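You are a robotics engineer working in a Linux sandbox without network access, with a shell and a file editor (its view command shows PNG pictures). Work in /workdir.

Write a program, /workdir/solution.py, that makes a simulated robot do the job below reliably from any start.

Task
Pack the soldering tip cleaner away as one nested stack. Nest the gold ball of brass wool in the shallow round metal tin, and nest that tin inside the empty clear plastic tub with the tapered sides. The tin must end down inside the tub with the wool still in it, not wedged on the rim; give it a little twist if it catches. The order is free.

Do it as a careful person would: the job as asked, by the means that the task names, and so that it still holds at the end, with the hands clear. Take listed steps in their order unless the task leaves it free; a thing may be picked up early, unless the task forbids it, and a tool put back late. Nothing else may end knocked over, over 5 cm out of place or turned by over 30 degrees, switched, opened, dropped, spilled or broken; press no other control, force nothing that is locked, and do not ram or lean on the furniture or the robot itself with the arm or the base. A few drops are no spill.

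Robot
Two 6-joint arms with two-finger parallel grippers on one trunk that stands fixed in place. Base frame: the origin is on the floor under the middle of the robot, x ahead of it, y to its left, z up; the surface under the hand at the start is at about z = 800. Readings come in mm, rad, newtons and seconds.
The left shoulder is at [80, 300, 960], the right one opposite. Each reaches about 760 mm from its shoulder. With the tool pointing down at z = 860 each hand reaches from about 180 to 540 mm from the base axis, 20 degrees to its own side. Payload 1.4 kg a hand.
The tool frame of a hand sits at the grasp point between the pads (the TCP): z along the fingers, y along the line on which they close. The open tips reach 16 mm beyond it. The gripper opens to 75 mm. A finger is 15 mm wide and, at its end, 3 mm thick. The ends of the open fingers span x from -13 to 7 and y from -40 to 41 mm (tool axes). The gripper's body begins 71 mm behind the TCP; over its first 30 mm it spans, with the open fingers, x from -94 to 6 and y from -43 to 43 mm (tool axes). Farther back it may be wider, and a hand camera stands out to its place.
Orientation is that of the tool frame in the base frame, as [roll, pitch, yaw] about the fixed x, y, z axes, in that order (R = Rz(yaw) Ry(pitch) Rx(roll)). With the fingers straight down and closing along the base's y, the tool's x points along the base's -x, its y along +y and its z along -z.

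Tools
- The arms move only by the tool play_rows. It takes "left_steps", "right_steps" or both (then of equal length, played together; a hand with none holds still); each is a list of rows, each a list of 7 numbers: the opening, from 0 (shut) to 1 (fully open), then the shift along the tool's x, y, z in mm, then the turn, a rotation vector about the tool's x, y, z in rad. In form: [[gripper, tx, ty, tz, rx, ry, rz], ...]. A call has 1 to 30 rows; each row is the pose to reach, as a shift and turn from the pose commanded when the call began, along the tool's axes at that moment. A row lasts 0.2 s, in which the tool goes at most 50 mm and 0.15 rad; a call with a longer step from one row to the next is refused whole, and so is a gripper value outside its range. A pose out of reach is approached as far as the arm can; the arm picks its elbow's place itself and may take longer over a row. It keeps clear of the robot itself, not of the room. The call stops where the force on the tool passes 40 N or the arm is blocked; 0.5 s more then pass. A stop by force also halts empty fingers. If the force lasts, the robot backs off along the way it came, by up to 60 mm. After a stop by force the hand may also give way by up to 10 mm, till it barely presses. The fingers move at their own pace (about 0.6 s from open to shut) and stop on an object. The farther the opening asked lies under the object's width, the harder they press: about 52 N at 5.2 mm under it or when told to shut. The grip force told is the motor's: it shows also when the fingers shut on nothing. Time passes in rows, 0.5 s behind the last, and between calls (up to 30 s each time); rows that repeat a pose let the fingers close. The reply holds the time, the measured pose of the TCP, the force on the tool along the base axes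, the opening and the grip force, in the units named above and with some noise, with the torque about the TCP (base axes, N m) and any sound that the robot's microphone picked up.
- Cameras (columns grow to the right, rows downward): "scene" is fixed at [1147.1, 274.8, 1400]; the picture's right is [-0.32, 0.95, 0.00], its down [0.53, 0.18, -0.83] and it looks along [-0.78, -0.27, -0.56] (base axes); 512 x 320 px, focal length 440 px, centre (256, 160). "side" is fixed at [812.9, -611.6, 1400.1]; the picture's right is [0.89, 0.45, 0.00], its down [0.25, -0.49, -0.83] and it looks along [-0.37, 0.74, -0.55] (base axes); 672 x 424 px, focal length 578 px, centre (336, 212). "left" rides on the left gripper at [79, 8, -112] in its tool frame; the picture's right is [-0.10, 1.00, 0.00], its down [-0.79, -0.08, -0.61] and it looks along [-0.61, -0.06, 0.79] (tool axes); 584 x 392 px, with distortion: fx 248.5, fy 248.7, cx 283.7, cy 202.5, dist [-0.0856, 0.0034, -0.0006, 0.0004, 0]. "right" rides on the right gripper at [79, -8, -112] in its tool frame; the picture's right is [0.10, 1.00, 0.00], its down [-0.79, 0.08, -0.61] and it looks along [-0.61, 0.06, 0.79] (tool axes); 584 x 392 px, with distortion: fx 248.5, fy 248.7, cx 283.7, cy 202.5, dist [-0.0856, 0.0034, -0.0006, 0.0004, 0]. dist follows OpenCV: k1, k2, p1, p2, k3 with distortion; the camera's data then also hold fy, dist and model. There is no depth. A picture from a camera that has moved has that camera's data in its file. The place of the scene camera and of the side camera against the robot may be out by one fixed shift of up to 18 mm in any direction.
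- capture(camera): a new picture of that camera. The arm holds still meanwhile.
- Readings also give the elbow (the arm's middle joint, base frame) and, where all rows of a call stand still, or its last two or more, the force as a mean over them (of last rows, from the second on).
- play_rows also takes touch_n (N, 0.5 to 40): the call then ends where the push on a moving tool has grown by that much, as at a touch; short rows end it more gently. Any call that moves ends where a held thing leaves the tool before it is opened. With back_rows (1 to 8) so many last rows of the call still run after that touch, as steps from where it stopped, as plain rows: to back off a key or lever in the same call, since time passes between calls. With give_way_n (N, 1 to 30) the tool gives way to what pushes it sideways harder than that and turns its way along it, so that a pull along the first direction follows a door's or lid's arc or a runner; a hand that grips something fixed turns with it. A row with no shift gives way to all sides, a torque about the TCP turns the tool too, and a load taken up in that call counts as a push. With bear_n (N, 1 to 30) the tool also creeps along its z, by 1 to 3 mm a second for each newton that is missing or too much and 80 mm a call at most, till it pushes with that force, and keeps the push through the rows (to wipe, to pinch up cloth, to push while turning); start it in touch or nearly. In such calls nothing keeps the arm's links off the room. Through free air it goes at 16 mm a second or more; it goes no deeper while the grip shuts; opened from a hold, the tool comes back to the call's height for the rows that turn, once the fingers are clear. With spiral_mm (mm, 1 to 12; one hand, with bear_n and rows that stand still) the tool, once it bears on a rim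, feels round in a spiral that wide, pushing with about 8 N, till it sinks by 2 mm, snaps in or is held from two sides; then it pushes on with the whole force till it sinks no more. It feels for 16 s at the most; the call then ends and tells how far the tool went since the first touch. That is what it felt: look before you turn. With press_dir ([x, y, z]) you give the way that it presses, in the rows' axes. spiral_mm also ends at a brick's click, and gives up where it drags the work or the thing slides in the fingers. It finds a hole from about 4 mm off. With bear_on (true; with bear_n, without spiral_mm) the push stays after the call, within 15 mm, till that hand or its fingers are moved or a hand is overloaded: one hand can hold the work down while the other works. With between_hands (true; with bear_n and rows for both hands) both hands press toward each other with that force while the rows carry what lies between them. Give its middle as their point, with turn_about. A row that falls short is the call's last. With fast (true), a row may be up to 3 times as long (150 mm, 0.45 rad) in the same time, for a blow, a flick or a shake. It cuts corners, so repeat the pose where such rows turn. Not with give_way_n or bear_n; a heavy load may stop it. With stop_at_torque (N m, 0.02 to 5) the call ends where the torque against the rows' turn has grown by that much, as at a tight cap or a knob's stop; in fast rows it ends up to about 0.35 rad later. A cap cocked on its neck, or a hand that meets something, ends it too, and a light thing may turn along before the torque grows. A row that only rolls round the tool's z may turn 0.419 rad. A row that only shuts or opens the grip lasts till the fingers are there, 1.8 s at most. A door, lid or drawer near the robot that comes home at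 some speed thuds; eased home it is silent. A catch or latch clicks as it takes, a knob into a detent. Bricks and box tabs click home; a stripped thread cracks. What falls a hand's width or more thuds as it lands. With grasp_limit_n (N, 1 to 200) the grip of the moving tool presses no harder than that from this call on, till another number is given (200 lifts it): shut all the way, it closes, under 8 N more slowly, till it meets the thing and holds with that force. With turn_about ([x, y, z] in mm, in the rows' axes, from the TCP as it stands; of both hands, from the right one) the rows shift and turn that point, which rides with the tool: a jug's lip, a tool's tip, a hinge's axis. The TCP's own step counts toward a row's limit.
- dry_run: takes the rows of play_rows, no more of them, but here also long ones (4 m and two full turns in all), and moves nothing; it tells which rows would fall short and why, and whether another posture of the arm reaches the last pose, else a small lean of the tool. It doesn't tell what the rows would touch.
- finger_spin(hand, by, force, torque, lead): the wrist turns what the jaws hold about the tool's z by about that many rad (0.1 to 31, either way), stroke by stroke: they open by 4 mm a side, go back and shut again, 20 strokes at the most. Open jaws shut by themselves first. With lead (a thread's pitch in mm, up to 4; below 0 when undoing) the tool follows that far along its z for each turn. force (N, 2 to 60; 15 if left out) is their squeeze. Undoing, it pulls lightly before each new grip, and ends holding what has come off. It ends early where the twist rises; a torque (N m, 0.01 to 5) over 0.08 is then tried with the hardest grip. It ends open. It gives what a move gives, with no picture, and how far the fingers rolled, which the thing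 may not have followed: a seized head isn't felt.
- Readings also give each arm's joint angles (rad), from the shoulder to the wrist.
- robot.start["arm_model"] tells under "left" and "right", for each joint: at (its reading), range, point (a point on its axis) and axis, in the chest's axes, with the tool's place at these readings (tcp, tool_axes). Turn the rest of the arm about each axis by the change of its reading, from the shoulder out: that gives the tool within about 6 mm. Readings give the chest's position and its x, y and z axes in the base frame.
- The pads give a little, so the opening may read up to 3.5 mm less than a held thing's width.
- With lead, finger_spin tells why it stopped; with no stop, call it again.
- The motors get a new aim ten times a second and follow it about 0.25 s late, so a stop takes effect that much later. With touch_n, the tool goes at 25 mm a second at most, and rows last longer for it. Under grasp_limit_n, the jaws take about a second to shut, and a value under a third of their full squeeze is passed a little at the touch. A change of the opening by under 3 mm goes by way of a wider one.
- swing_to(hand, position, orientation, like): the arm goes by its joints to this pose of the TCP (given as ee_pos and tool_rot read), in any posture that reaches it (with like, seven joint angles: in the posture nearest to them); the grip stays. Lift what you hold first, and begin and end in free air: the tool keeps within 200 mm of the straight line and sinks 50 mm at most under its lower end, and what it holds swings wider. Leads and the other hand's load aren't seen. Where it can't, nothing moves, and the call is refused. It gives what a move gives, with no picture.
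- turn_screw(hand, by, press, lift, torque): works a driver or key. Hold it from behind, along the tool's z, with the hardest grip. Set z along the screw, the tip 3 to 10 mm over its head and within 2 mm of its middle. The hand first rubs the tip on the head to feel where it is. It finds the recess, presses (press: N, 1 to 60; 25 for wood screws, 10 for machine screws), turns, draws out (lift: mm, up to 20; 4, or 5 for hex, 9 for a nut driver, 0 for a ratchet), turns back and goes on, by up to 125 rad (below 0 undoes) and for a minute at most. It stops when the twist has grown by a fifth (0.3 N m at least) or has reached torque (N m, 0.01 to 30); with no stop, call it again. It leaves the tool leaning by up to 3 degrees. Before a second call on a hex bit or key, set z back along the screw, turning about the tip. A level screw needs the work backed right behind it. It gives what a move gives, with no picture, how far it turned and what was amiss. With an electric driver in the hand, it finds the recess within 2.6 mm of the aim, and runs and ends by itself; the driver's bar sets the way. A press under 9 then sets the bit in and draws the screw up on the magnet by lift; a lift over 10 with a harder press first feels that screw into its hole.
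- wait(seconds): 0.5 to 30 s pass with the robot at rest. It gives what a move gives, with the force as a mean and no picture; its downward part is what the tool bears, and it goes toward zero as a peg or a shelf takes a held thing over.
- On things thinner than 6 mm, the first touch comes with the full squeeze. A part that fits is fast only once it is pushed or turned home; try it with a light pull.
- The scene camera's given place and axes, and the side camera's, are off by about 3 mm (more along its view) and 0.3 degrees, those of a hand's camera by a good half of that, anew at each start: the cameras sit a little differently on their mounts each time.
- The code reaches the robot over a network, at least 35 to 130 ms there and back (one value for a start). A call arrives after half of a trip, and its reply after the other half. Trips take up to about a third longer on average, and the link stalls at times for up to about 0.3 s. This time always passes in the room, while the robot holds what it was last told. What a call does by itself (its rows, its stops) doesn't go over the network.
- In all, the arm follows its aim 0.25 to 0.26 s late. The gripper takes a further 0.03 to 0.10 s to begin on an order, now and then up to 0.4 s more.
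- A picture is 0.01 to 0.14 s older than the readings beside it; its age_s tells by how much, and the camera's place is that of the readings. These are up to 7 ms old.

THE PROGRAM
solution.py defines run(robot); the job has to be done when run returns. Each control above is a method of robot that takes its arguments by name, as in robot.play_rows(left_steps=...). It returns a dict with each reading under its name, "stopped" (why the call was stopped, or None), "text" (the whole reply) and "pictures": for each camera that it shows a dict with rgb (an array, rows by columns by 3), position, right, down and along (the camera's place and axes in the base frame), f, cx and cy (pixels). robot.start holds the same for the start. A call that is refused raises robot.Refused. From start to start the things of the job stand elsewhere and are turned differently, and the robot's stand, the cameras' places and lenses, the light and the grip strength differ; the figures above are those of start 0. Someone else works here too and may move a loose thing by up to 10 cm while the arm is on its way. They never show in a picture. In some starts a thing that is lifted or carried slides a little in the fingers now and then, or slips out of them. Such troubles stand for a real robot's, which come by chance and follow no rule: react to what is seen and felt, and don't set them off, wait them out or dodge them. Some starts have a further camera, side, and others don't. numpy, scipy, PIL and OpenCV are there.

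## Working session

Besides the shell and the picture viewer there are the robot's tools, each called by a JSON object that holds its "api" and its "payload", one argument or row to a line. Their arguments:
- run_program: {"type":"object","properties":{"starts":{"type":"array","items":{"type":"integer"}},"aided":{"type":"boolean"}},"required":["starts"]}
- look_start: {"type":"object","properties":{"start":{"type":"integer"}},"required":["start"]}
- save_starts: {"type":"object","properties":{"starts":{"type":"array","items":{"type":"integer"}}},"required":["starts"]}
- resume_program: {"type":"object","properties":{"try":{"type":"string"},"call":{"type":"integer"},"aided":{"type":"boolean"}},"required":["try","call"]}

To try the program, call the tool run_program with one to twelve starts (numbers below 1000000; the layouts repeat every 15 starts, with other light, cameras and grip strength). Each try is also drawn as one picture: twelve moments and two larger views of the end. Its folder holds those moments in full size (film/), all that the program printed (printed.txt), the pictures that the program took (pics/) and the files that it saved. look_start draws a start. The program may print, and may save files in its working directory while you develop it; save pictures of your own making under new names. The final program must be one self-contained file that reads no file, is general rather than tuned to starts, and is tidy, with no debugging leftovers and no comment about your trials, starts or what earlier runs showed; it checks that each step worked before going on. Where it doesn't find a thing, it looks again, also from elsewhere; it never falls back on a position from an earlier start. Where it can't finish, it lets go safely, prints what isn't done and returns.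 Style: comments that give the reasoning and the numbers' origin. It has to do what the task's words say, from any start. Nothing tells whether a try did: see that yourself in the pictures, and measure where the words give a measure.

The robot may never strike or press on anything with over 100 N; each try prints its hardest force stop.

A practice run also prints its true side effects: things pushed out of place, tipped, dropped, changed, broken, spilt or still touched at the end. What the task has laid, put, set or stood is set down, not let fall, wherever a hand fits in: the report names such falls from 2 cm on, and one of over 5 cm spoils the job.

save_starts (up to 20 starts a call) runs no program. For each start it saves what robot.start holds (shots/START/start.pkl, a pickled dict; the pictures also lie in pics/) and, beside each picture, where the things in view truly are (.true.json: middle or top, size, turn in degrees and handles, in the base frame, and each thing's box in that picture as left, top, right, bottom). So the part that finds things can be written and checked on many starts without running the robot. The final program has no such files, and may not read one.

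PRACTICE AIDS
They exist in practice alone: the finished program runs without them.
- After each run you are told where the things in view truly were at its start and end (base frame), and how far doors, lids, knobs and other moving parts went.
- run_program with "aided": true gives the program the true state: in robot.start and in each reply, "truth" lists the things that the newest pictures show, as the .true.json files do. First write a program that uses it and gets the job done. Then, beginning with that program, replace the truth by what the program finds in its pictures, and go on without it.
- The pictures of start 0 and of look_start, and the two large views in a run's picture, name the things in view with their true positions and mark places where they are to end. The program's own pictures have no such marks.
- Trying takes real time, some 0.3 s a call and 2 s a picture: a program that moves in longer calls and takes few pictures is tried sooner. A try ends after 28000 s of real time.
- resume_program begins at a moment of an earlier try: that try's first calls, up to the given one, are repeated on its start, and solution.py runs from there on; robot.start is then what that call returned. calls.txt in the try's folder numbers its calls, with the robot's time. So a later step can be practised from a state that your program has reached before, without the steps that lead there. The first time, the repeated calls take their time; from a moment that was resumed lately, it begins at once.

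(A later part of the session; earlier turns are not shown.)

```bash
cd /workdir && wc -l src/*.py && cat src/50_job.py
```

```text
    63 src/00_head.py
    79 src/10_view.py
    92 src/20_track.py
   188 src/30_fit.py
    92 src/35_find.py
   103 src/37_stray.py
   199 src/40_arm.py
    73 src/45_load.py
   553 src/50_job.py
    73 src/dev.py
    38 src/dev_rec.py
    18 src/dev_resume.py
    52 src/exp1.py
    18 src/exp2.py
    56 src/exp3.py
    68 src/exp4.py
    22 src/exp5.py
    24 src/exp6.py
    37 src/exp7.py
    16 src/exp8.py
    10 src/exp9.py
    35 src/exp_drop.py
  1909 total


# ----------------------------------------------------------------------------------------- the job

TIP = np.array([6.0, 0.0, 16.0])  # Between the lowest corners of the leaning fingers, in tool axes.
# The fingertips go halfway down a thing: the pads then span its widest part, and the tin hangs
# far enough below them to be let go low in the tub.
GRIP_HEIGHT = 13.0
SQUEEZE = 25.0  # N, half the full grip: ample for a few tens of grams, and gentle on a thin tin.
# More upright, the camera no longer sees under the load; flatter, its housing meets the table.
STEEPEST, FLATTEST = np.radians(30), np.radians(58)
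# Only this near to the shoulder do the joints let the hand lean inward as well, and by so much.
BENCH, BACKMOST = 325.0, np.radians(-18)
# Survey poses: radius and inward azimuth about the shoulder, height over the table, inward yaw, lean.
# They lie up to 130 mm apart, along all three axes, which is what calibrating the mount needs.
SURVEY = [(367, 0.19, 190, 0.3, 0.62), (444, 0.39, 190, 0.45, 0.65),
          (471, 0.30, 140, 0.45, 0.8), (444, 0.135, 150, 0.5, 0.82)]
# Views of a fallen thing, as distance before it, height, skew and lean: some 25 degrees apart from there.
CLOSE_UPS = [(110, 200, 0.0, 0.5), (90, 140, 0.45, 0.6), (100, 100, 0.0, 0.7), (90, 140, -0.45, 0.6)]
# The part of the table that is searched, as middle and half sizes: from where the survey's sight
# begins to the end of the reach.
FIELD = np.array([610.0, 0.0, GROUND]), (190, 330)
NESTED = 20.0  # Things whose feet are nearer than this stand one in the other.
ATTEMPTS = 16


def hand_points(opening):
    """The outer faces of the fingers and the lower edges of the camera's housing, in tool axes."""
    return np.array([(6, y * (opening / 2 + 3.5 + 0.2 * s), 16 - s) for s in (0, 15, 30, 45, 60) for y in (-1, 1)]
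                    + [(x, y, z) for x, z in ((92, -105), (100, -130)) for y in (-35, 0, 35)])


def across(yaw):
    """The line on which the fingers close."""
    return heading(yaw + np.pi / 2)


def state(scores):
    """The things that stand apart on the table, by their scores."""
    if scores[STACK] > 0.11:  # Wool at that height within a tub's outline; nothing else scores 0.08.
        return (STACK,)
    if scores[FULL] > 0.35 * (scores[WOOL] + scores[TIN]):  # A full tin scores 0.7 of either part.
        return FULL, TUB
    return WOOL, TIN, TUB


class Job:
    """The two arms, of which one works at a time, and where the things were last seen."""

    def __init__(self, robot):
        self.robot, self.first_scene = robot, View(robot.start["pictures"]["scene"])
        self.arms = [Arm(robot, side) for side in ("right", "left")]
        self.arm = self.load = self.last_held = None
        self.places, self.views = {}, []
        self.setbacks = 0

    # Moving about

    def use(self, arm):
        """Makes this the working arm; the other one goes back to its own side first."""
        if self.arm is not arm:
            self.park()
        self.arm = arm
        if not arm.mount.known:
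            self.survey()

    def rise(self):
        """Up till the fingertips and the camera are well over the tub's 47 mm."""
        self.arm.lift(TABLE + 90)

    def park(self):
        """Draws the hand up and back, then takes it to where it began, from above."""
        if self.arm:
            self.rise()
            arm, self.arm = self.arm, None
            arm.move(arm.tcp * FLAT + UP * (TABLE + 150) - heading(arm.azimuth(arm.tcp)) * 70, arm.axes)
            arm.move(arm.rest + UP * 60, tool_axes(0.0, 0.3), pace=35.0)
            arm.move(*arm.mount.true_pose(arm.rest, arm.mount.first_axes))

    # Looking

    def look(self):
        return self.load.look() if self.load else self.arm.look()

    def look_from(self, point, height, yaw, tilt):
        self.rise()
        self.arm.move(point * FLAT + UP * (TABLE + height), tool_axes(yaw, tilt), pace=35.0)
        return self.look()

    def look_at(self, place, before=80.0, height=140.0, skew=0.0, tilt=0.7):
        """A view of a place from before and above it; from farther off where the hand's 560 mm demand that."""
        yaw, before = self.arm.azimuth(place) + skew, max(before, apart(place, self.arm.base) - 560)
        return self.look_from(place - heading(yaw) * before, height, yaw, tilt)

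    def survey(self):
        """Views of the whole field, each time from a little elsewhere; they also calibrate the hand."""
        arm = self.arm
        inward = -np.sign(arm.base[1])
        swing = (0.0, 0.15, -0.15)[self.setbacks % 3]
        self.views = [self.look_from(arm.base + heading(inward * (azimuth + swing)) * radius, height,
                                     inward * (yaw + swing), tilt) for radius, azimuth, height, yaw, tilt in SURVEY]
        arm.mount.calibrate(self.views)

    def take_stock(self):
        """Finds the things and how far they are packed; gives the shapes that are seen beyond doubt.

        The second arm looks too where the first leaves a doubt. From this far off a thing scores a
        little less, and each is looked at more closely before it is touched.
        """
        scores, feet = {}, {}
        for arm in sorted(self.arms, key=lambda arm: arm is not self.arm):
            known = arm.mount.known
            self.use(arm)
            if known:
                self.survey()
            for shape in (WOOL, TIN, TUB, FULL, STACK):
                score, foot = search(self.views, shape, *FIELD)
                if score >= scores.get(shape, 0.0):
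                    scores[shape], feet[shape] = score, foot
            self.places = {shape: feet[shape] for shape in state(scores)}
            sure = {shape for shape in self.places if scores[shape] > 0.9 * shape.enough}
            if len(sure) == len(self.places):
                break
        return sure

    def locate(self, shape):
        """Looks at a thing from close by, if need be also from either side."""
        for skew in (0.0, 0.35, -0.35):
            view = self.look_at(self.places[shape], skew=skew)
            foot = shape.spot(view, self.places[shape], 18.0)
            if foot is not None:
                self.places[shape] = foot
                return view
        raise Trouble(f"the {shape.name} is out of sight")

    def follow(self, shape):
        """Brings a thing's place up to date; gives its shift, endless if the hand had to step back for it."""
        foot = shape.spot(self.look(), self.places[shape], 11.0)
        if foot is None:
            self.locate(shape)
            return np.inf
        shift = apart(foot, self.places[shape])
        self.places[shape] = foot
        return shift

    # Planning

    @staticmethod
    def least_tilt(arm, tip, yaw):
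        """The most upright lean with which this arm's fingertips reach a point.

        Near straight the elbow makes the hand wander by a centimetre, so it stays bent by 1.1 rad;
        only as the lean runs out may it stretch to 0.7.
        """
        def reaches(tilt):
            axes = tool_axes(yaw, tilt)
            q, reached = arm.inverse(*arm.mount.read_pose(tip - axes @ TIP, axes), arm.home)
            return reached and q[arm.ELBOW] > np.interp(np.degrees(tilt), (42, 50, 58), (1.1, 0.9, 0.7))

        low, high = STEEPEST, FLATTEST + 0.25
        for _ in range(7):
            middle = (low + high) / 2
            low, high = (low, middle) if reaches(middle) else (middle, high)
        return high

    def hold(self, shape, yaw):
        """How high over a thing's foot the fingertips go, and how far open they come down.

        Room is scarce in the tub, which they enter by 12 mm at most, and beside a thing on its side.
        """
        height, width = max(GRIP_HEIGHT, shape.span(UP) / 2 - 7), shape.span(across(yaw))
        if self.in_tub(shape):
            return max(height, GROUND + TUB.height - 12 - self.places[shape][2]), width + 10
        return height, OPEN if width > 45 else width + 18

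    def stance(self, arm, foot, rise, hold, axis=UP):
        """Cost, yaw and lean for a `hold` (a function of the yaw) over a foot, and up to `rise` above that.

        The hand comes straight from the shoulder unless it then has under 5 mm of room beside another
        thing of the job; a millimetre of that costs as much as 2 degrees of lean. A thing whose `axis`
        is not upright is met squarely, if possible with its top toward the hand. After repeated
        setbacks the hand tries coming from one side.
        """
        others = [(shape, place) for shape, place in self.places.items() if apart(place, foot) > NESTED]
        favourite = (0.0, 0.0, 0.4, -0.4)[self.setbacks % 4]
        options = []
        for skew in sorted((0.0, 0.2, -0.2, 0.4, -0.4, 0.7, -0.7, 1.0, -1.0), key=lambda s: abs(s - favourite)):
            yaw = arm.azimuth(foot) + skew
            height, opening = hold(yaw)
            tilt = self.least_tilt(arm, foot + UP * (height + rise), yaw)
            hand = foot + UP * height + (hand_points(opening) - TIP) @ tool_axes(yaw, tilt).T
            room = min([5.0] + [apart(point, place) - shape.radius for shape, place in others for point in hand
                                if point[2] < place[2] + shape.height + 4])
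            askew = abs(np.sin(2 * np.arccos(axis @ across(yaw)))) / 2 + 0.15 * axis @ heading(yaw)
            options.append((tilt + (5 - room) * 0.03 + (tilt > FLATTEST) + askew, yaw, tilt))
            if room == 5 and tilt < FLATTEST and axis[2] > 0.97:
                break
        return min(options)

    def approach(self, arm, shape):
        """The stance for picking a thing up."""
        return self.stance(arm, self.places[shape], 25, lambda yaw: self.hold(shape, yaw), shape.axis)

    def plan(self, arm, shape, goal, rim):
        """Cost, the yaws at both ends and the one lean that keeps the load level; None out of reach."""
        low = max(GRIP_HEIGHT, rim - 15)
        start = self.approach(arm, shape)
        end = self.stance(arm, goal, GRIP_HEIGHT + rim + 22 - low, lambda yaw: (low, OPEN))
        tilt = max(start[2], end[2])
        return (max(start[0], end[0]), start[1], end[1], tilt) if tilt < FLATTEST else None

    def free_spot(self, near):
        """A bare place on the table, a hand's width from the other things, that both arms reach with ease."""
        feet = grid(np.arange(500.0, 650, 12), np.arange(-120.0, 121, 12), [GROUND])
        fits = np.all([apart(feet, arm.base) < 635 for arm in self.arms]
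                      + [apart(feet, place) > shape.radius + 60 for shape, place in self.places.items()], 0)
        if not fits.any():
            raise Trouble("there is no room to set anything down")
        feet = feet[fits]
        return feet[np.argmax(bareness(self.views, feet) - apart(feet, near) / 1500)]

    def in_tub(self, shape):
        """Whether this is the tub or stands in it."""
        return shape.radius == TUB.radius or TUB in self.places and apart(self.places[shape], self.places[TUB]) < NESTED

    # Handling

    def pick(self, shape, yaw, tilt):
        """Comes down on a thing in stages, with a look at each, and takes it about its middle.

        From one look to the next a thing seems to shift by 10 mm at most, and by less once the hand
        only sinks. The open fingers have 7 mm to spare on either side of the tin.
        """
        arm = self.arm
        height, opening = self.hold(shape, yaw)
        axes, tips, top = tool_axes(yaw, tilt), UP * height + heading(yaw), max(shape.span(UP) - height, 0)
        arm.grip(opening)
        for back, up in ((15, top + 52), (2, top + 22)):
            arm.move(self.places[shape] + tips + UP * up - heading(yaw) * back - axes @ TIP, axes, pace=15.0)
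            if self.follow(shape) > 15:
                raise Trouble(f"the {shape.name} has been moved")
        for up in (top + 6, 1, 1, 1):  # The last step tends to end a millimetre low.
            goal = self.places[shape] + tips + UP * up - arm.axes @ TIP
            if arm.tcp[2] < goal[2] - 3:
                arm.lift(goal[2] + 8)
            if not arm.sink(goal, within=2.0):
                raise Trouble(f"the hand met something on its way down to the {shape.name}")
            if self.follow(shape) > 7:
                raise Trouble(f"the {shape.name} has been moved")
            miss = self.places[shape] + tips - arm.tcp - arm.axes @ TIP
            if abs(miss[2]) < 3.5 and apart(miss, 0) < 5:
                break
        arm.grip(0, SQUEEZE)
        if not shape.widths[0] < arm.width < shape.widths[1]:
            raise Trouble(f"the fingers closed to {arm.width:.0f} mm, not on the {shape.name}")
        self.load = Load(arm, shape, self.places[shape], self.places.pop(shape))

    def carry(self, goal, yaw):
        """Up, then level to above the goal, over the tin's height or, if that is near, the tub's.

        The 22 mm of clearance are twice what the hand may sag on the way.
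        """
        arm, load = self.arm, self.load
        path = np.linspace(load.foot, goal, 20)
        top = max([TIN.height] + [shape.height for shape, at in self.places.items() if apart(path, at).min() < 100])
        foot = goal + UP * (top + 22)
        arm.lift(arm.tcp[2] + foot[2] - load.foot[2])
        axes = turn(UP * (yaw - load.yaw)) @ load.tool
        if not arm.move(foot - axes @ load.offset, axes, pace=12.0):
            raise Trouble(f"the {arm.side} arm cannot carry the {load.shape.name} that far")

    def aim(self, vessel, yaw, ahead):
        """Brings the load to 7 mm over the vessel's rim, where a last look must find the vessel unmoved.

        It goes up and comes anew if it is far off, touches, or would have to go sideways at the rim.
        """
        load, centred, clear = self.load, False, True
        self.carry(self.places[vessel], yaw)
        for _ in range(8):
            shift = self.follow(vessel)
            goal = self.places[vessel] + heading(yaw) * ahead + UP * (vessel.height + 7)
            if not clear or apart(load.foot, goal) > (4 if load.foot[2] < goal[2] - 6 else 15):
                centred, clear = False, True
                self.carry(self.places[vessel], yaw)
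            elif centred and shift < 2.5:
                load.sink(goal, within=1.2)
                return
            else:
                centred = clear = load.sink(goal, within=2.0)
        raise Trouble(f"the {load.shape.name} does not come to rest over the {vessel.name}")

    def lower_into(self, vessel, yaw):
        """Lowers the load as far as the fingers can go with it; 6 mm past the rim it is surely in.

        A camera judges distance worst, so further goes are aimed nearer and farther. In the tub the
        load goes 3 mm beyond the middle, to leave room for the fingers that lean over the near rim.
        """
        arm, load = self.arm, self.load
        for ahead in np.array([0.0, -3.5, 3.5]) + 3.0 * (vessel is TUB):
            self.aim(vessel, yaw, ahead)
            floor, tips = self.places[vessel] + heading(yaw) * ahead, (arm.tcp + arm.axes @ TIP - load.foot)[2]
            if vessel is TUB:
                # The fingers widen backward: at this depth, less with more lean, they near the tub's rim.
                depth = 30.5 - 0.38 * np.degrees(np.arccos(-arm.axes[2, 2]))
                height, twists = max(5.0, vessel.height - depth - tips), (0.0, 0.12, -0.12)
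            else:
                # There is no room for the fingers beside the wool, so they stop 4 mm over the tin's rim.
                height, twists = np.clip(vessel.height + 4 - tips, 12.0, 18.0), (0.0,)
            for twist in twists:
                if twist:
                    load.twist(twist)
                if load.sink(floor + UP * height, within=3.0) or load.foot[2] < floor[2] + vessel.height - 6:
                    return
        raise Trouble(f"the {load.shape.name} does not go into the {vessel.name}")

    def release(self, vessel):
        """Lets go inside a vessel, and leaves it only when the fingers are felt to be free.

        In the tub they have room to open by 2 mm a side. They are free if they open fully, or if they
        can then close past the load's width; else they hold it again and try a little higher.
        """
        arm, width = self.arm, self.arm.width
        for _ in range(6):
            arm.grip(max(width + 4.5, 60.0) if self.in_tub(vessel) else OPEN)
            if arm.width > OPEN - 3:
                break
            arm.grip(width - 3.5, 2 * SQUEEZE)
            if arm.width < width - 2.5:
                break
            arm.lift(arm.tcp[2] + 5)
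        else:
            raise Trouble(f"the fingers are jammed in the {vessel.name}")
        self.load = None
        self.rise()
        arm.grip(OPEN)

    def set_down(self, foot, yaw):
        """Lowers the load till it stands on the table, and lets go."""
        if apart(self.load.foot, foot) > 8:
            self.carry(foot, yaw)
        self.load.sink(foot - UP * 3, within=5.0)
        self.places[self.load.shape], self.last_held, self.load = foot, foot, None
        self.arm.grip(OPEN)
        self.rise()

    def fetch(self, shape, vessel, place=None):
        """Picks a thing up with the arm that best reaches both it and the vessel, or else the place.

        Gives the yaw for the far end, or None if neither arm can do it.
        """
        def plan(arm):
            return self.plan(arm, shape, *((self.places[vessel], vessel.height) if vessel else (place, 0.0)))

        for arm in sorted(filter(plan, self.arms), key=plan):
            self.use(arm)
            for thing in filter(None, (vessel, shape)):
                self.locate(thing)
            if plan(arm):
                _, yaw, far_yaw, tilt = plan(arm)
                self.pick(shape, yaw, tilt)
                return far_yaw
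        return None

    def transfer(self, shape, vessel):
        """Puts a thing into a vessel, by way of the middle of the table if no arm reaches both."""
        yaw = self.fetch(shape, vessel)
        if yaw is None:
            halfway = self.free_spot(self.places[shape])
            yaw = self.fetch(shape, None, halfway)
            if yaw is not None:
                self.set_down(halfway, yaw)
                yaw = self.fetch(shape, vessel)
        if yaw is None:
            raise Trouble(f"the {shape.name} or the {vessel.name} is out of reach")
        self.load.measure(self.arm.look(), self.load.foot, 10.0, 2.0)
        self.lower_into(vessel, yaw)
        self.release(vessel)

    # Checking and putting right

    def check_seat(self, vessel):
        """Makes sure that the wool is down in the tin. If it is stuck aslant, it is taken out again."""
        view = self.locate(vessel)
        if not wool_seated(view, vessel, self.places[vessel]):
            self.unwedge(vessel)
            raise Trouble("the wool was not down in the tin")

    def unwedge(self, vessel):
        """Takes the wool by what stands out of the tin, and sets it on the table."""
        clear = self.free_spot(self.places[vessel])
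        self.use(min(self.arms, key=lambda arm: apart(self.places[vessel], arm.base) - 30 * (arm is self.arm)))
        self.locate(vessel)
        arm, foot, height = self.arm, self.places[vessel], vessel.patch[1] + 2
        _, yaw, tilt = self.stance(arm, foot, 42, lambda yaw: (height, OPEN))
        axes, tips = tool_axes(yaw, tilt), foot + UP * height + heading(yaw) * 4
        arm.grip(66.0 if self.in_tub(vessel) else OPEN)
        arm.move(tips + UP * 50 - axes @ TIP, axes, pace=15.0)
        arm.sink(tips - arm.axes @ TIP)
        arm.grip(2 * WOOL.radius - 5, SQUEEZE)  # No farther, so as not to pinch the tin's rim instead.
        if abs(arm.width - 2 * WOOL.radius) > 3.5:
            raise Trouble("the fingers do not get hold of the wedged wool")
        # Aslant, its lowest edge lies 24 mm under the fingertips.
        self.load = Load(arm, WOOL, foot + UP * (height - 24), clear)
        self.set_down(clear, yaw + arm.azimuth(clear) - arm.azimuth(foot))

    def examine(self, thing, place, spots):
        """Whether four close views show a fallen thing at one of the spots near a place; notes how it lies."""
        views = [self.look_at(place, *pose) for pose in CLOSE_UPS]
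        self.arm.mount.calibrate(views, slack=0.001)
        score, middle, axis = thing.find(views, spots[apart(spots, place) < 130])
        if score > thing.enough:
            thing.axis = axis
            self.places[thing] = middle - UP * thing.span(UP) / 2
        return score > thing.enough

    def seek(self, thing, spots):
        """Whether a fallen thing is found: at the survey's best match, where a load was last held, or at the next."""
        for place in (None, self.last_held, None):
            place = thing.find(self.views, spots)[1] if place is None else place
            if place is None:
                break
            self.use(min(self.arms, key=lambda arm: apart(place, arm.base)))
            if self.examine(thing, place, spots):
                return True
            spots = spots[apart(spots, place) > 80]
        return False

    def find_fallen(self, shapes):
        """The first of these things that is found lying otherwise than the survey expects, or None.

        It can only be where the scene has changed, which rules out most of the clutter.
        """
        self.park()
        spots = changed_spots(self.first_scene, View(self.robot.capture(camera="scene")["pictures"]["scene"]))
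        for thing in map(Fallen, shapes):
            if self.seek(thing, spots):
                if thing.axis[2] < 0.98 or np.any(np.abs(self.places[thing] - FIELD[0]) > (*FIELD[1], 9)):
                    return thing
                del self.places[thing]
        return None

    def turn_over(self, thing):
        """Turns a thing till it is nearly upright, on a bare place close to the shoulder.

        One grasp turns it by 76 degrees at most: it is taken with the hand leaning outward, and set
        down with the hand leaning inward. That needs a hold across its diameter with its top toward
        the hand, or down; held otherwise, it is only swung round toward that.
        """
        self.use(min(self.arms, key=lambda arm: self.approach(arm, thing)))
        arm = self.arm
        feet = np.array([arm.base + heading(-np.sign(arm.base[1]) * azimuth) * BENCH + UP * GROUND
                         for azimuth in np.linspace(0.6, 0.25, 9)])
        bench = feet[np.argmax(bareness([self.look_at(feet[4], 70, 200, 0.0, 0.3)], feet))]
        steps = np.arange(-100, 101, 5.0)
        for _ in range(6):
            self.locate(thing)
            _, yaw, tilt = self.approach(arm, thing)
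            if tilt > FLATTEST:
                raise Trouble(f"the {thing.name} is out of reach")
            tilt = FLATTEST if apart(self.places[thing], bench) < 80 else tilt
            self.pick(thing, yaw, tilt)
            toward, aside, up = -thing.axis @ heading(yaw), thing.axis @ across(yaw), thing.axis[2]
            swing = np.clip(np.arctan2(aside, toward), -0.9, 0.9) * (up > -0.7)
            self.carry(bench, arm.azimuth(bench) + swing)
            if abs(aside) < 0.5 and (toward > 0 or up < -0.7):
                self.load.pitch(min(np.arctan2(toward, up) % (2 * np.pi), tilt - BACKMOST))
            self.set_down(self.load.foot * FLAT + UP * GROUND, yaw)
            if not self.examine(thing, bench, bench + grid(steps, steps, [13, 21, 30])):
                raise Trouble(f"the {thing.name} is out of sight")
            if thing.axis[2] > 0.6:
                return
        raise Trouble(f"the {thing.name} does not stay upright")

    def put_right(self, thing):
        """Sets a fallen thing down on a free place; leaning by under 55 degrees, it settles upright there."""
        if thing.axis[2] < 0.6:
            self.turn_over(thing)
        place = self.free_spot(self.places[thing])
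        yaw = self.fetch(thing, None, place)
        if yaw is None:
            raise Trouble(f"the {thing.name} is out of reach")
        self.set_down(place, yaw)

    def recover(self):
        """Leaves the hand empty and clear of the table; a load goes back where it came from."""
        load = self.load
        if load and load.held():
            taken = any(apart(load.origin, place) < shape.radius + 45 for shape, place in self.places.items())
            self.set_down(self.free_spot(load.origin) if taken else load.origin, load.yaw)
        self.let_go()

    def let_go(self):
        """Lowers what the hand still holds till that stands on something, and lets go.

        The fingers open fully only once they are up, as they may be inside the tub.
        """
        if self.load and self.load.held():
            self.load.sink(self.load.foot * FLAT + UP * TABLE, within=10.0)
        if self.load:
            self.last_held, self.load = self.load.foot, None
        if self.arm:
            self.arm.grip(self.arm.width + 6)
            self.rise()
            self.arm.grip(OPEN)

    def work(self):
        """Does whatever is still to do; raises Trouble unless the stack is then seen to be complete.

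        The wool goes first: in the open the fingers have more room at the tin than inside the tub.
        """
        sure = self.take_stock()
        if self.setbacks and (set(self.places) - sure - {TUB} or self.setbacks % 4 == 0):
            places, self.places = self.places, {shape: self.places[shape] for shape in self.places if shape in sure | {TUB}}
            thing = self.find_fallen((WOOL, TIN) if TIN in sure else (TIN, WOOL))
            if thing:
                self.put_right(thing)
                raise Trouble(f"the {thing.name} had to be put right")
            self.places = places
        if WOOL in self.places:
            self.transfer(WOOL, TIN)
            self.places[FULL] = self.places.pop(TIN)
        if FULL in self.places:
            if not self.in_tub(FULL):
                self.check_seat(FULL)
                self.transfer(FULL, TUB)
            self.places = {STACK: self.places[TUB]}
        self.check_seat(STACK)


def attempt(robot, *steps):
    """Runs the steps in turn; gives the trouble that ended them, or None."""
    try:
        for step in steps:
            step()
    except (Trouble, robot.Refused) as trouble:
        return trouble
    return None


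def run(robot):
    job = Job(robot)
    for setbacks in range(ATTEMPTS):
        job.setbacks = setbacks
        trouble = attempt(robot, job.work)
        if trouble is None:
            break
        if attempt(robot, job.recover):
            attempt(robot, job.let_go)
    attempt(robot, job.let_go, job.park)
    if trouble:
        print(f"Not done: the wool, tin and tub are not one stack, as {trouble}.")
    else:
        print("The wool is in the tin, and the tin is in the tub.")
```

```bash
cd /workdir && cat src/00_head.py src/40_arm.py
```

```text
"""Packs the tip cleaner away: the brass wool into the tin, then that tin into the clear tub.

The things stand near the end of the arms' reach and the wool has only 3 mm of room in the tin,
while a hand lies up to 6 degrees from where it is read. So all is done by the hands' cameras:

1. An arm takes four pictures of the table, works out from them how its hand truly sits, and
   finds the things by their colour and their round outlines.
2. It takes a thing across its diameter, the hand leaning outward for reach. It looks again at
   each stage of the way, as anything may have been moved or may have slid in the fingers.
3. It centres the load over the vessel, lowers it as far as the fingers fit in, and lets go.

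A step that has not worked raises Trouble. The hand is then emptied safely, the table is surveyed
anew, and the work goes on from the state that is seen.

Lengths are in mm and angles in rad. A thing's "foot" is the middle of its underside.
"""
import cv2
import numpy as np
from scipy.optimize import least_squares
from scipy.spatial.transform import Rotation

UP = np.array([0.0, 0.0, 1.0])
FLAT = np.array([1.0, 1.0, 0.0])
TABLE = 800.0
GROUND = TABLE + 3  # Where the table seems to be: a hand hangs 3 mm under its reading.


class Trouble(Exception):
    """A step has not worked; the job takes stock and goes on from there."""


# ---------------------------------------------------------------------------------------- geometry

def turn(vector):
    """Rotation matrix of a rotation vector."""
    return cv2.Rodrigues(np.asarray(vector, float))[0]


def turn_vector(matrix):
    return Rotation.from_matrix(matrix).as_rotvec()


def unit(v):
    return v / np.linalg.norm(v, axis=-1, keepdims=True)


def apart(a, b):
    """Distance as seen from above."""
    return np.linalg.norm((a - b) * FLAT, axis=-1)


def heading(azimuth):
    return np.array([np.cos(azimuth), np.sin(azimuth), 0.0])


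def tool_axes(azimuth, tilt):
    """Tool leaning by `tilt` from straight down toward `azimuth`, fingers closing level."""
    return turn(UP * azimuth) @ turn([0.0, -tilt, 0.0]) @ np.diag([-1.0, 1.0, -1.0])


def grid(*spans):
    """All combinations of the given values, one to a row."""
    return np.stack(np.meshgrid(*spans, indexing="ij"), -1).reshape(-1, len(spans))


# -------------------------------------------------------------------------------------------- arms

OPEN = 75.0


class Arm:
    """One arm: kinematics, moves that allow for the joints' friction, and its camera.

    `aim` holds the commanded joint angles and `way` the sense in which each joint last turned.
    Poses are true ones, as the mount has them, unless they are called read.
    """

    BASE, SHOULDER, ELBOW, WRIST = range(4)
    # How far each joint's command must lead it to overcome its friction; taken on the low side,
    # as a step that falls short does less harm than one that overshoots.
    BAND = np.array([1.9, 13.0, 8.0, 4.5, 3.0, 4.0]) * 1e-3
    # In free air the hand sticks for 10 mm of command at most, and trails its command by up to 25.
    # The arm gives by 0.3 N a millimetre, so these limits press with under 10 N.
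    STALL, PRESS = 14.0, 36.0

    def __init__(self, robot, side):
        self.robot, self.side, self.reply = robot, side, robot.start
        model = robot.start["arm_model"][side]
        self.used = [i for i, (low, high) in enumerate(model["range"]) if high > low]
        chest = np.array(robot.start["chest position"], float)
        self.home = np.array(model["at"])[self.used]
        self.limits = np.array(model["range"])[self.used]
        self.limits[self.ELBOW, 0] = 0.3  # Keeps the elbow from passing through straight.
        self.points = np.array(model["point"])[self.used] + chest
        self.hinges = unit(np.array(model["axis"])[self.used])
        self.model_tcp = np.array(model["tcp"]) + chest
        self.model_axes = Rotation.from_matrix(np.array(model["tool_axes"]).T).as_matrix()
        self.aim, self.way = self.joints(), np.zeros(6)
        self.opening = 1.0
        self.mount = Mount(self.read_axes)
        self.rest = self.tcp
        self.base = self.points[0] * FLAT

    @property
    def read_tcp(self):
        return np.array(self.reply[self.side + "_ee_pos"], float)

    @property
    def read_axes(self):
        return Rotation.from_euler("xyz", self.reply[self.side + "_tool_rot"]).as_matrix()

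    @property
    def tcp(self):
        return self.mount.true_pose(self.read_tcp, self.read_axes)[0]

    @property
    def axes(self):
        return self.mount.true_pose(self.read_tcp, self.read_axes)[1]

    @property
    def width(self):
        return self.reply[self.side + "_gripper_width"]

    def azimuth(self, point):
        return np.arctan2(*(point - self.base)[1::-1])

    def forward(self, q):
        """Read TCP, tool axes and Jacobian at these joint angles."""
        rot, shift, hinges, points = np.eye(3), np.zeros(3), [], []
        for point, hinge, angle in zip(self.points, self.hinges, q - self.home):
            points.append(rot @ point + shift)
            hinges.append(rot @ hinge)
            rot = rot @ turn(hinge * angle)
            shift = points[-1] - rot @ point
        tcp = rot @ self.model_tcp + shift
        return tcp, rot @ self.model_axes, np.c_[np.cross(hinges, tcp - np.array(points)), hinges].T

    def inverse(self, tcp, axes, q):
        """Joint angles for a read pose, sought from q by damped Newton steps, and whether they reach it."""
        weight = np.array([1, 1, 1, 200, 200, 200.0])  # A turn counts by the hand's length.
        for _ in range(40):
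            p, rot, jac = self.forward(q)
            miss = np.r_[tcp - p, turn_vector(axes @ rot.T)] * weight
            if np.abs(miss).max() < 0.01:
                return q, True
            jac = jac * weight[:, None]
            step = np.linalg.solve(jac.T @ jac + 4 * np.eye(6), jac.T @ miss)
            q = np.clip(q + step * min(1, 0.4 / np.abs(step).max()), *self.limits.T)
        return q, False

    def joints(self):
        """The joint angles that give the read pose, which is finer than the joints' own readings."""
        read = np.array(self.reply[self.side + "_joint angles"])[self.used]
        return self.inverse(self.read_tcp, self.read_axes, read)[0]

    def follow(self, path):
        """Plays joint-space waypoints. A joint that turns back is first led across its dead band."""
        q, aims = self.joints(), [self.aim]
        lead = self.aim - q
        for goal in path:
            way = np.where(np.abs(goal - q) > 0.0005, np.sign(goal - q), self.way)
            lead = np.where(way != self.way, way * self.BAND, lead)
            q, self.way = goal, way
            step = q + lead - aims[-1]
            shift, swing = np.linalg.norm((self.forward(q)[2] @ step).reshape(2, 3), axis=1)
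            # Within a row's 50 mm and 0.15 rad; a joint that turns faster leaves the hand swaying.
            parts = int(max(shift / 45, swing / 0.13, np.abs(step).max() / 0.1)) + 1
            aims += list(np.linspace(aims[-1], q + lead, parts + 1)[1:])
        for first in range(1, len(aims), 29):
            self.play(aims[first:first + 29])

    def play(self, aims):
        """One call, with a row for each set of joint angles and one more to come to rest."""
        base, base_axes, _ = self.forward(self.aim)
        rows = [[float(v) for v in (self.opening, *base_axes.T @ (tcp - base), *turn_vector(base_axes.T @ axes))]
                for tcp, axes, _ in map(self.forward, aims + aims[-1:])]
        self.reply = self.robot.play_rows(**{self.side + "_steps": rows})
        self.aim = aims[-1]
        if self.reply["stopped"]:  # The command is then set to the measured pose.
            self.aim, self.way = self.joints(), np.zeros(6)
            raise Trouble(f"the {self.side} arm was stopped: {self.reply['stopped']}")

    def move(self, tcp, axes, pace=25.0):
        """Straight to a pose at `pace` mm a row; False if the way leaves the arm's reach."""
        start, start_axes = self.tcp, self.axes
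        q = first = self.joints()
        swing = turn_vector(axes @ start_axes.T)
        count = int(max(np.linalg.norm(tcp - start) / pace, np.linalg.norm(swing) / 0.09)) + 1
        path = []
        for share in np.arange(1, count + 1) / count:
            pose = self.mount.read_pose(start + (tcp - start) * share, turn(swing * share) @ start_axes)
            q, reached = self.inverse(*pose, q)
            if not reached:
                break
            path.append(q)
        if path:
            self.follow(path)
            # A joint that has turned by more than its band now rests at that band's edge.
            q = self.joints()
            self.aim = np.where(np.abs(q - first) > 0.02, q + self.way * self.BAND, self.aim)
        return len(path) == count

    def nudge(self, shift, rising=False):
        """Shifts the TCP a little; far out by base, shoulder and wrist alone, the shoulder going one way only.

        Near full stretch a millimetre through the elbow needs a large counter-turn of the
        shoulder, whose dead band then throws the hand up or down by a centimetre. A turn of base
        or wrist that is worth under a millimetre is left out: it would only make them hunt.
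        """
        q, joints = self.joints(), [self.BASE, self.SHOULDER, self.WRIST]
        step = np.zeros(6)
        if apart(self.read_tcp, self.base) < 430:
            step = self.inverse(self.read_tcp + shift, self.read_axes, q)[0] - q
        else:
            for _ in range(3):
                p, _, jac = self.forward(q + step)
                step[joints] += np.linalg.solve(jac[:3, joints], self.read_tcp + shift - p)
            step[self.SHOULDER] *= (step[self.SHOULDER] * jac[2, self.SHOULDER] > 0) == rising
        step[self.BASE] *= abs(step[self.BASE]) > 0.0012
        step[self.WRIST] *= abs(step[self.WRIST]) > 0.005
        count = int(np.linalg.norm(shift) / 8) + 1
        if step.any():
            self.follow([q + step * (k + 1) / count for k in range(count)])

    def lift(self, height):
        """Straight up till the TCP is at this height."""
        for _ in range(4):
            if self.tcp[2] < height - 2:
                self.nudge(UP * (height - self.tcp[2]), rising=True)

    def sink(self, goal, within=1.2):
        """Down to the goal in short steps, centring on the way; False if the hand is held up.

        The force reading is too coarse for so light a touch, so a touch is told by the hand no
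        longer following. Once level with the goal, it has four more steps to centre itself.
        """
        level = stalled = 0
        for _ in range(60):
            tcp = self.tcp
            miss = goal - tcp
            if level or miss[2] > -1.0:
                level += 1
                if apart(goal, tcp) < within or level > 4:
                    return True
            if stalled > self.STALL or self.read_tcp[2] - self.forward(self.aim)[0][2] > self.PRESS:
                break
            down = 0.0 if level else np.clip(-miss[2] / 2.5, 2.0, 5.0)
            self.nudge(np.clip(0.8 * miss * FLAT, -2.5, 2.5) - UP * down)
            stalled = stalled + down if tcp[2] - self.tcp[2] < 1.0 else 0
        return False

    def grip(self, width, force=None):
        """Sets the opening; three rows give the fingers their 0.6 s."""
        self.opening = float(np.clip(width / OPEN, 0, 1))
        options = {} if force is None else {"grasp_limit_n": force}
        self.reply = self.robot.play_rows(**{self.side + "_steps": [[self.opening] + [0.0] * 6] * 3}, **options)

    def look(self):
        view = View(self.robot.capture(camera=self.side)["pictures"][self.side], self.read_tcp, self.read_axes)
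        view.carry(self.tcp, self.axes)
        view.hide_hand(self.tcp, self.axes, self.width)
        return view
```

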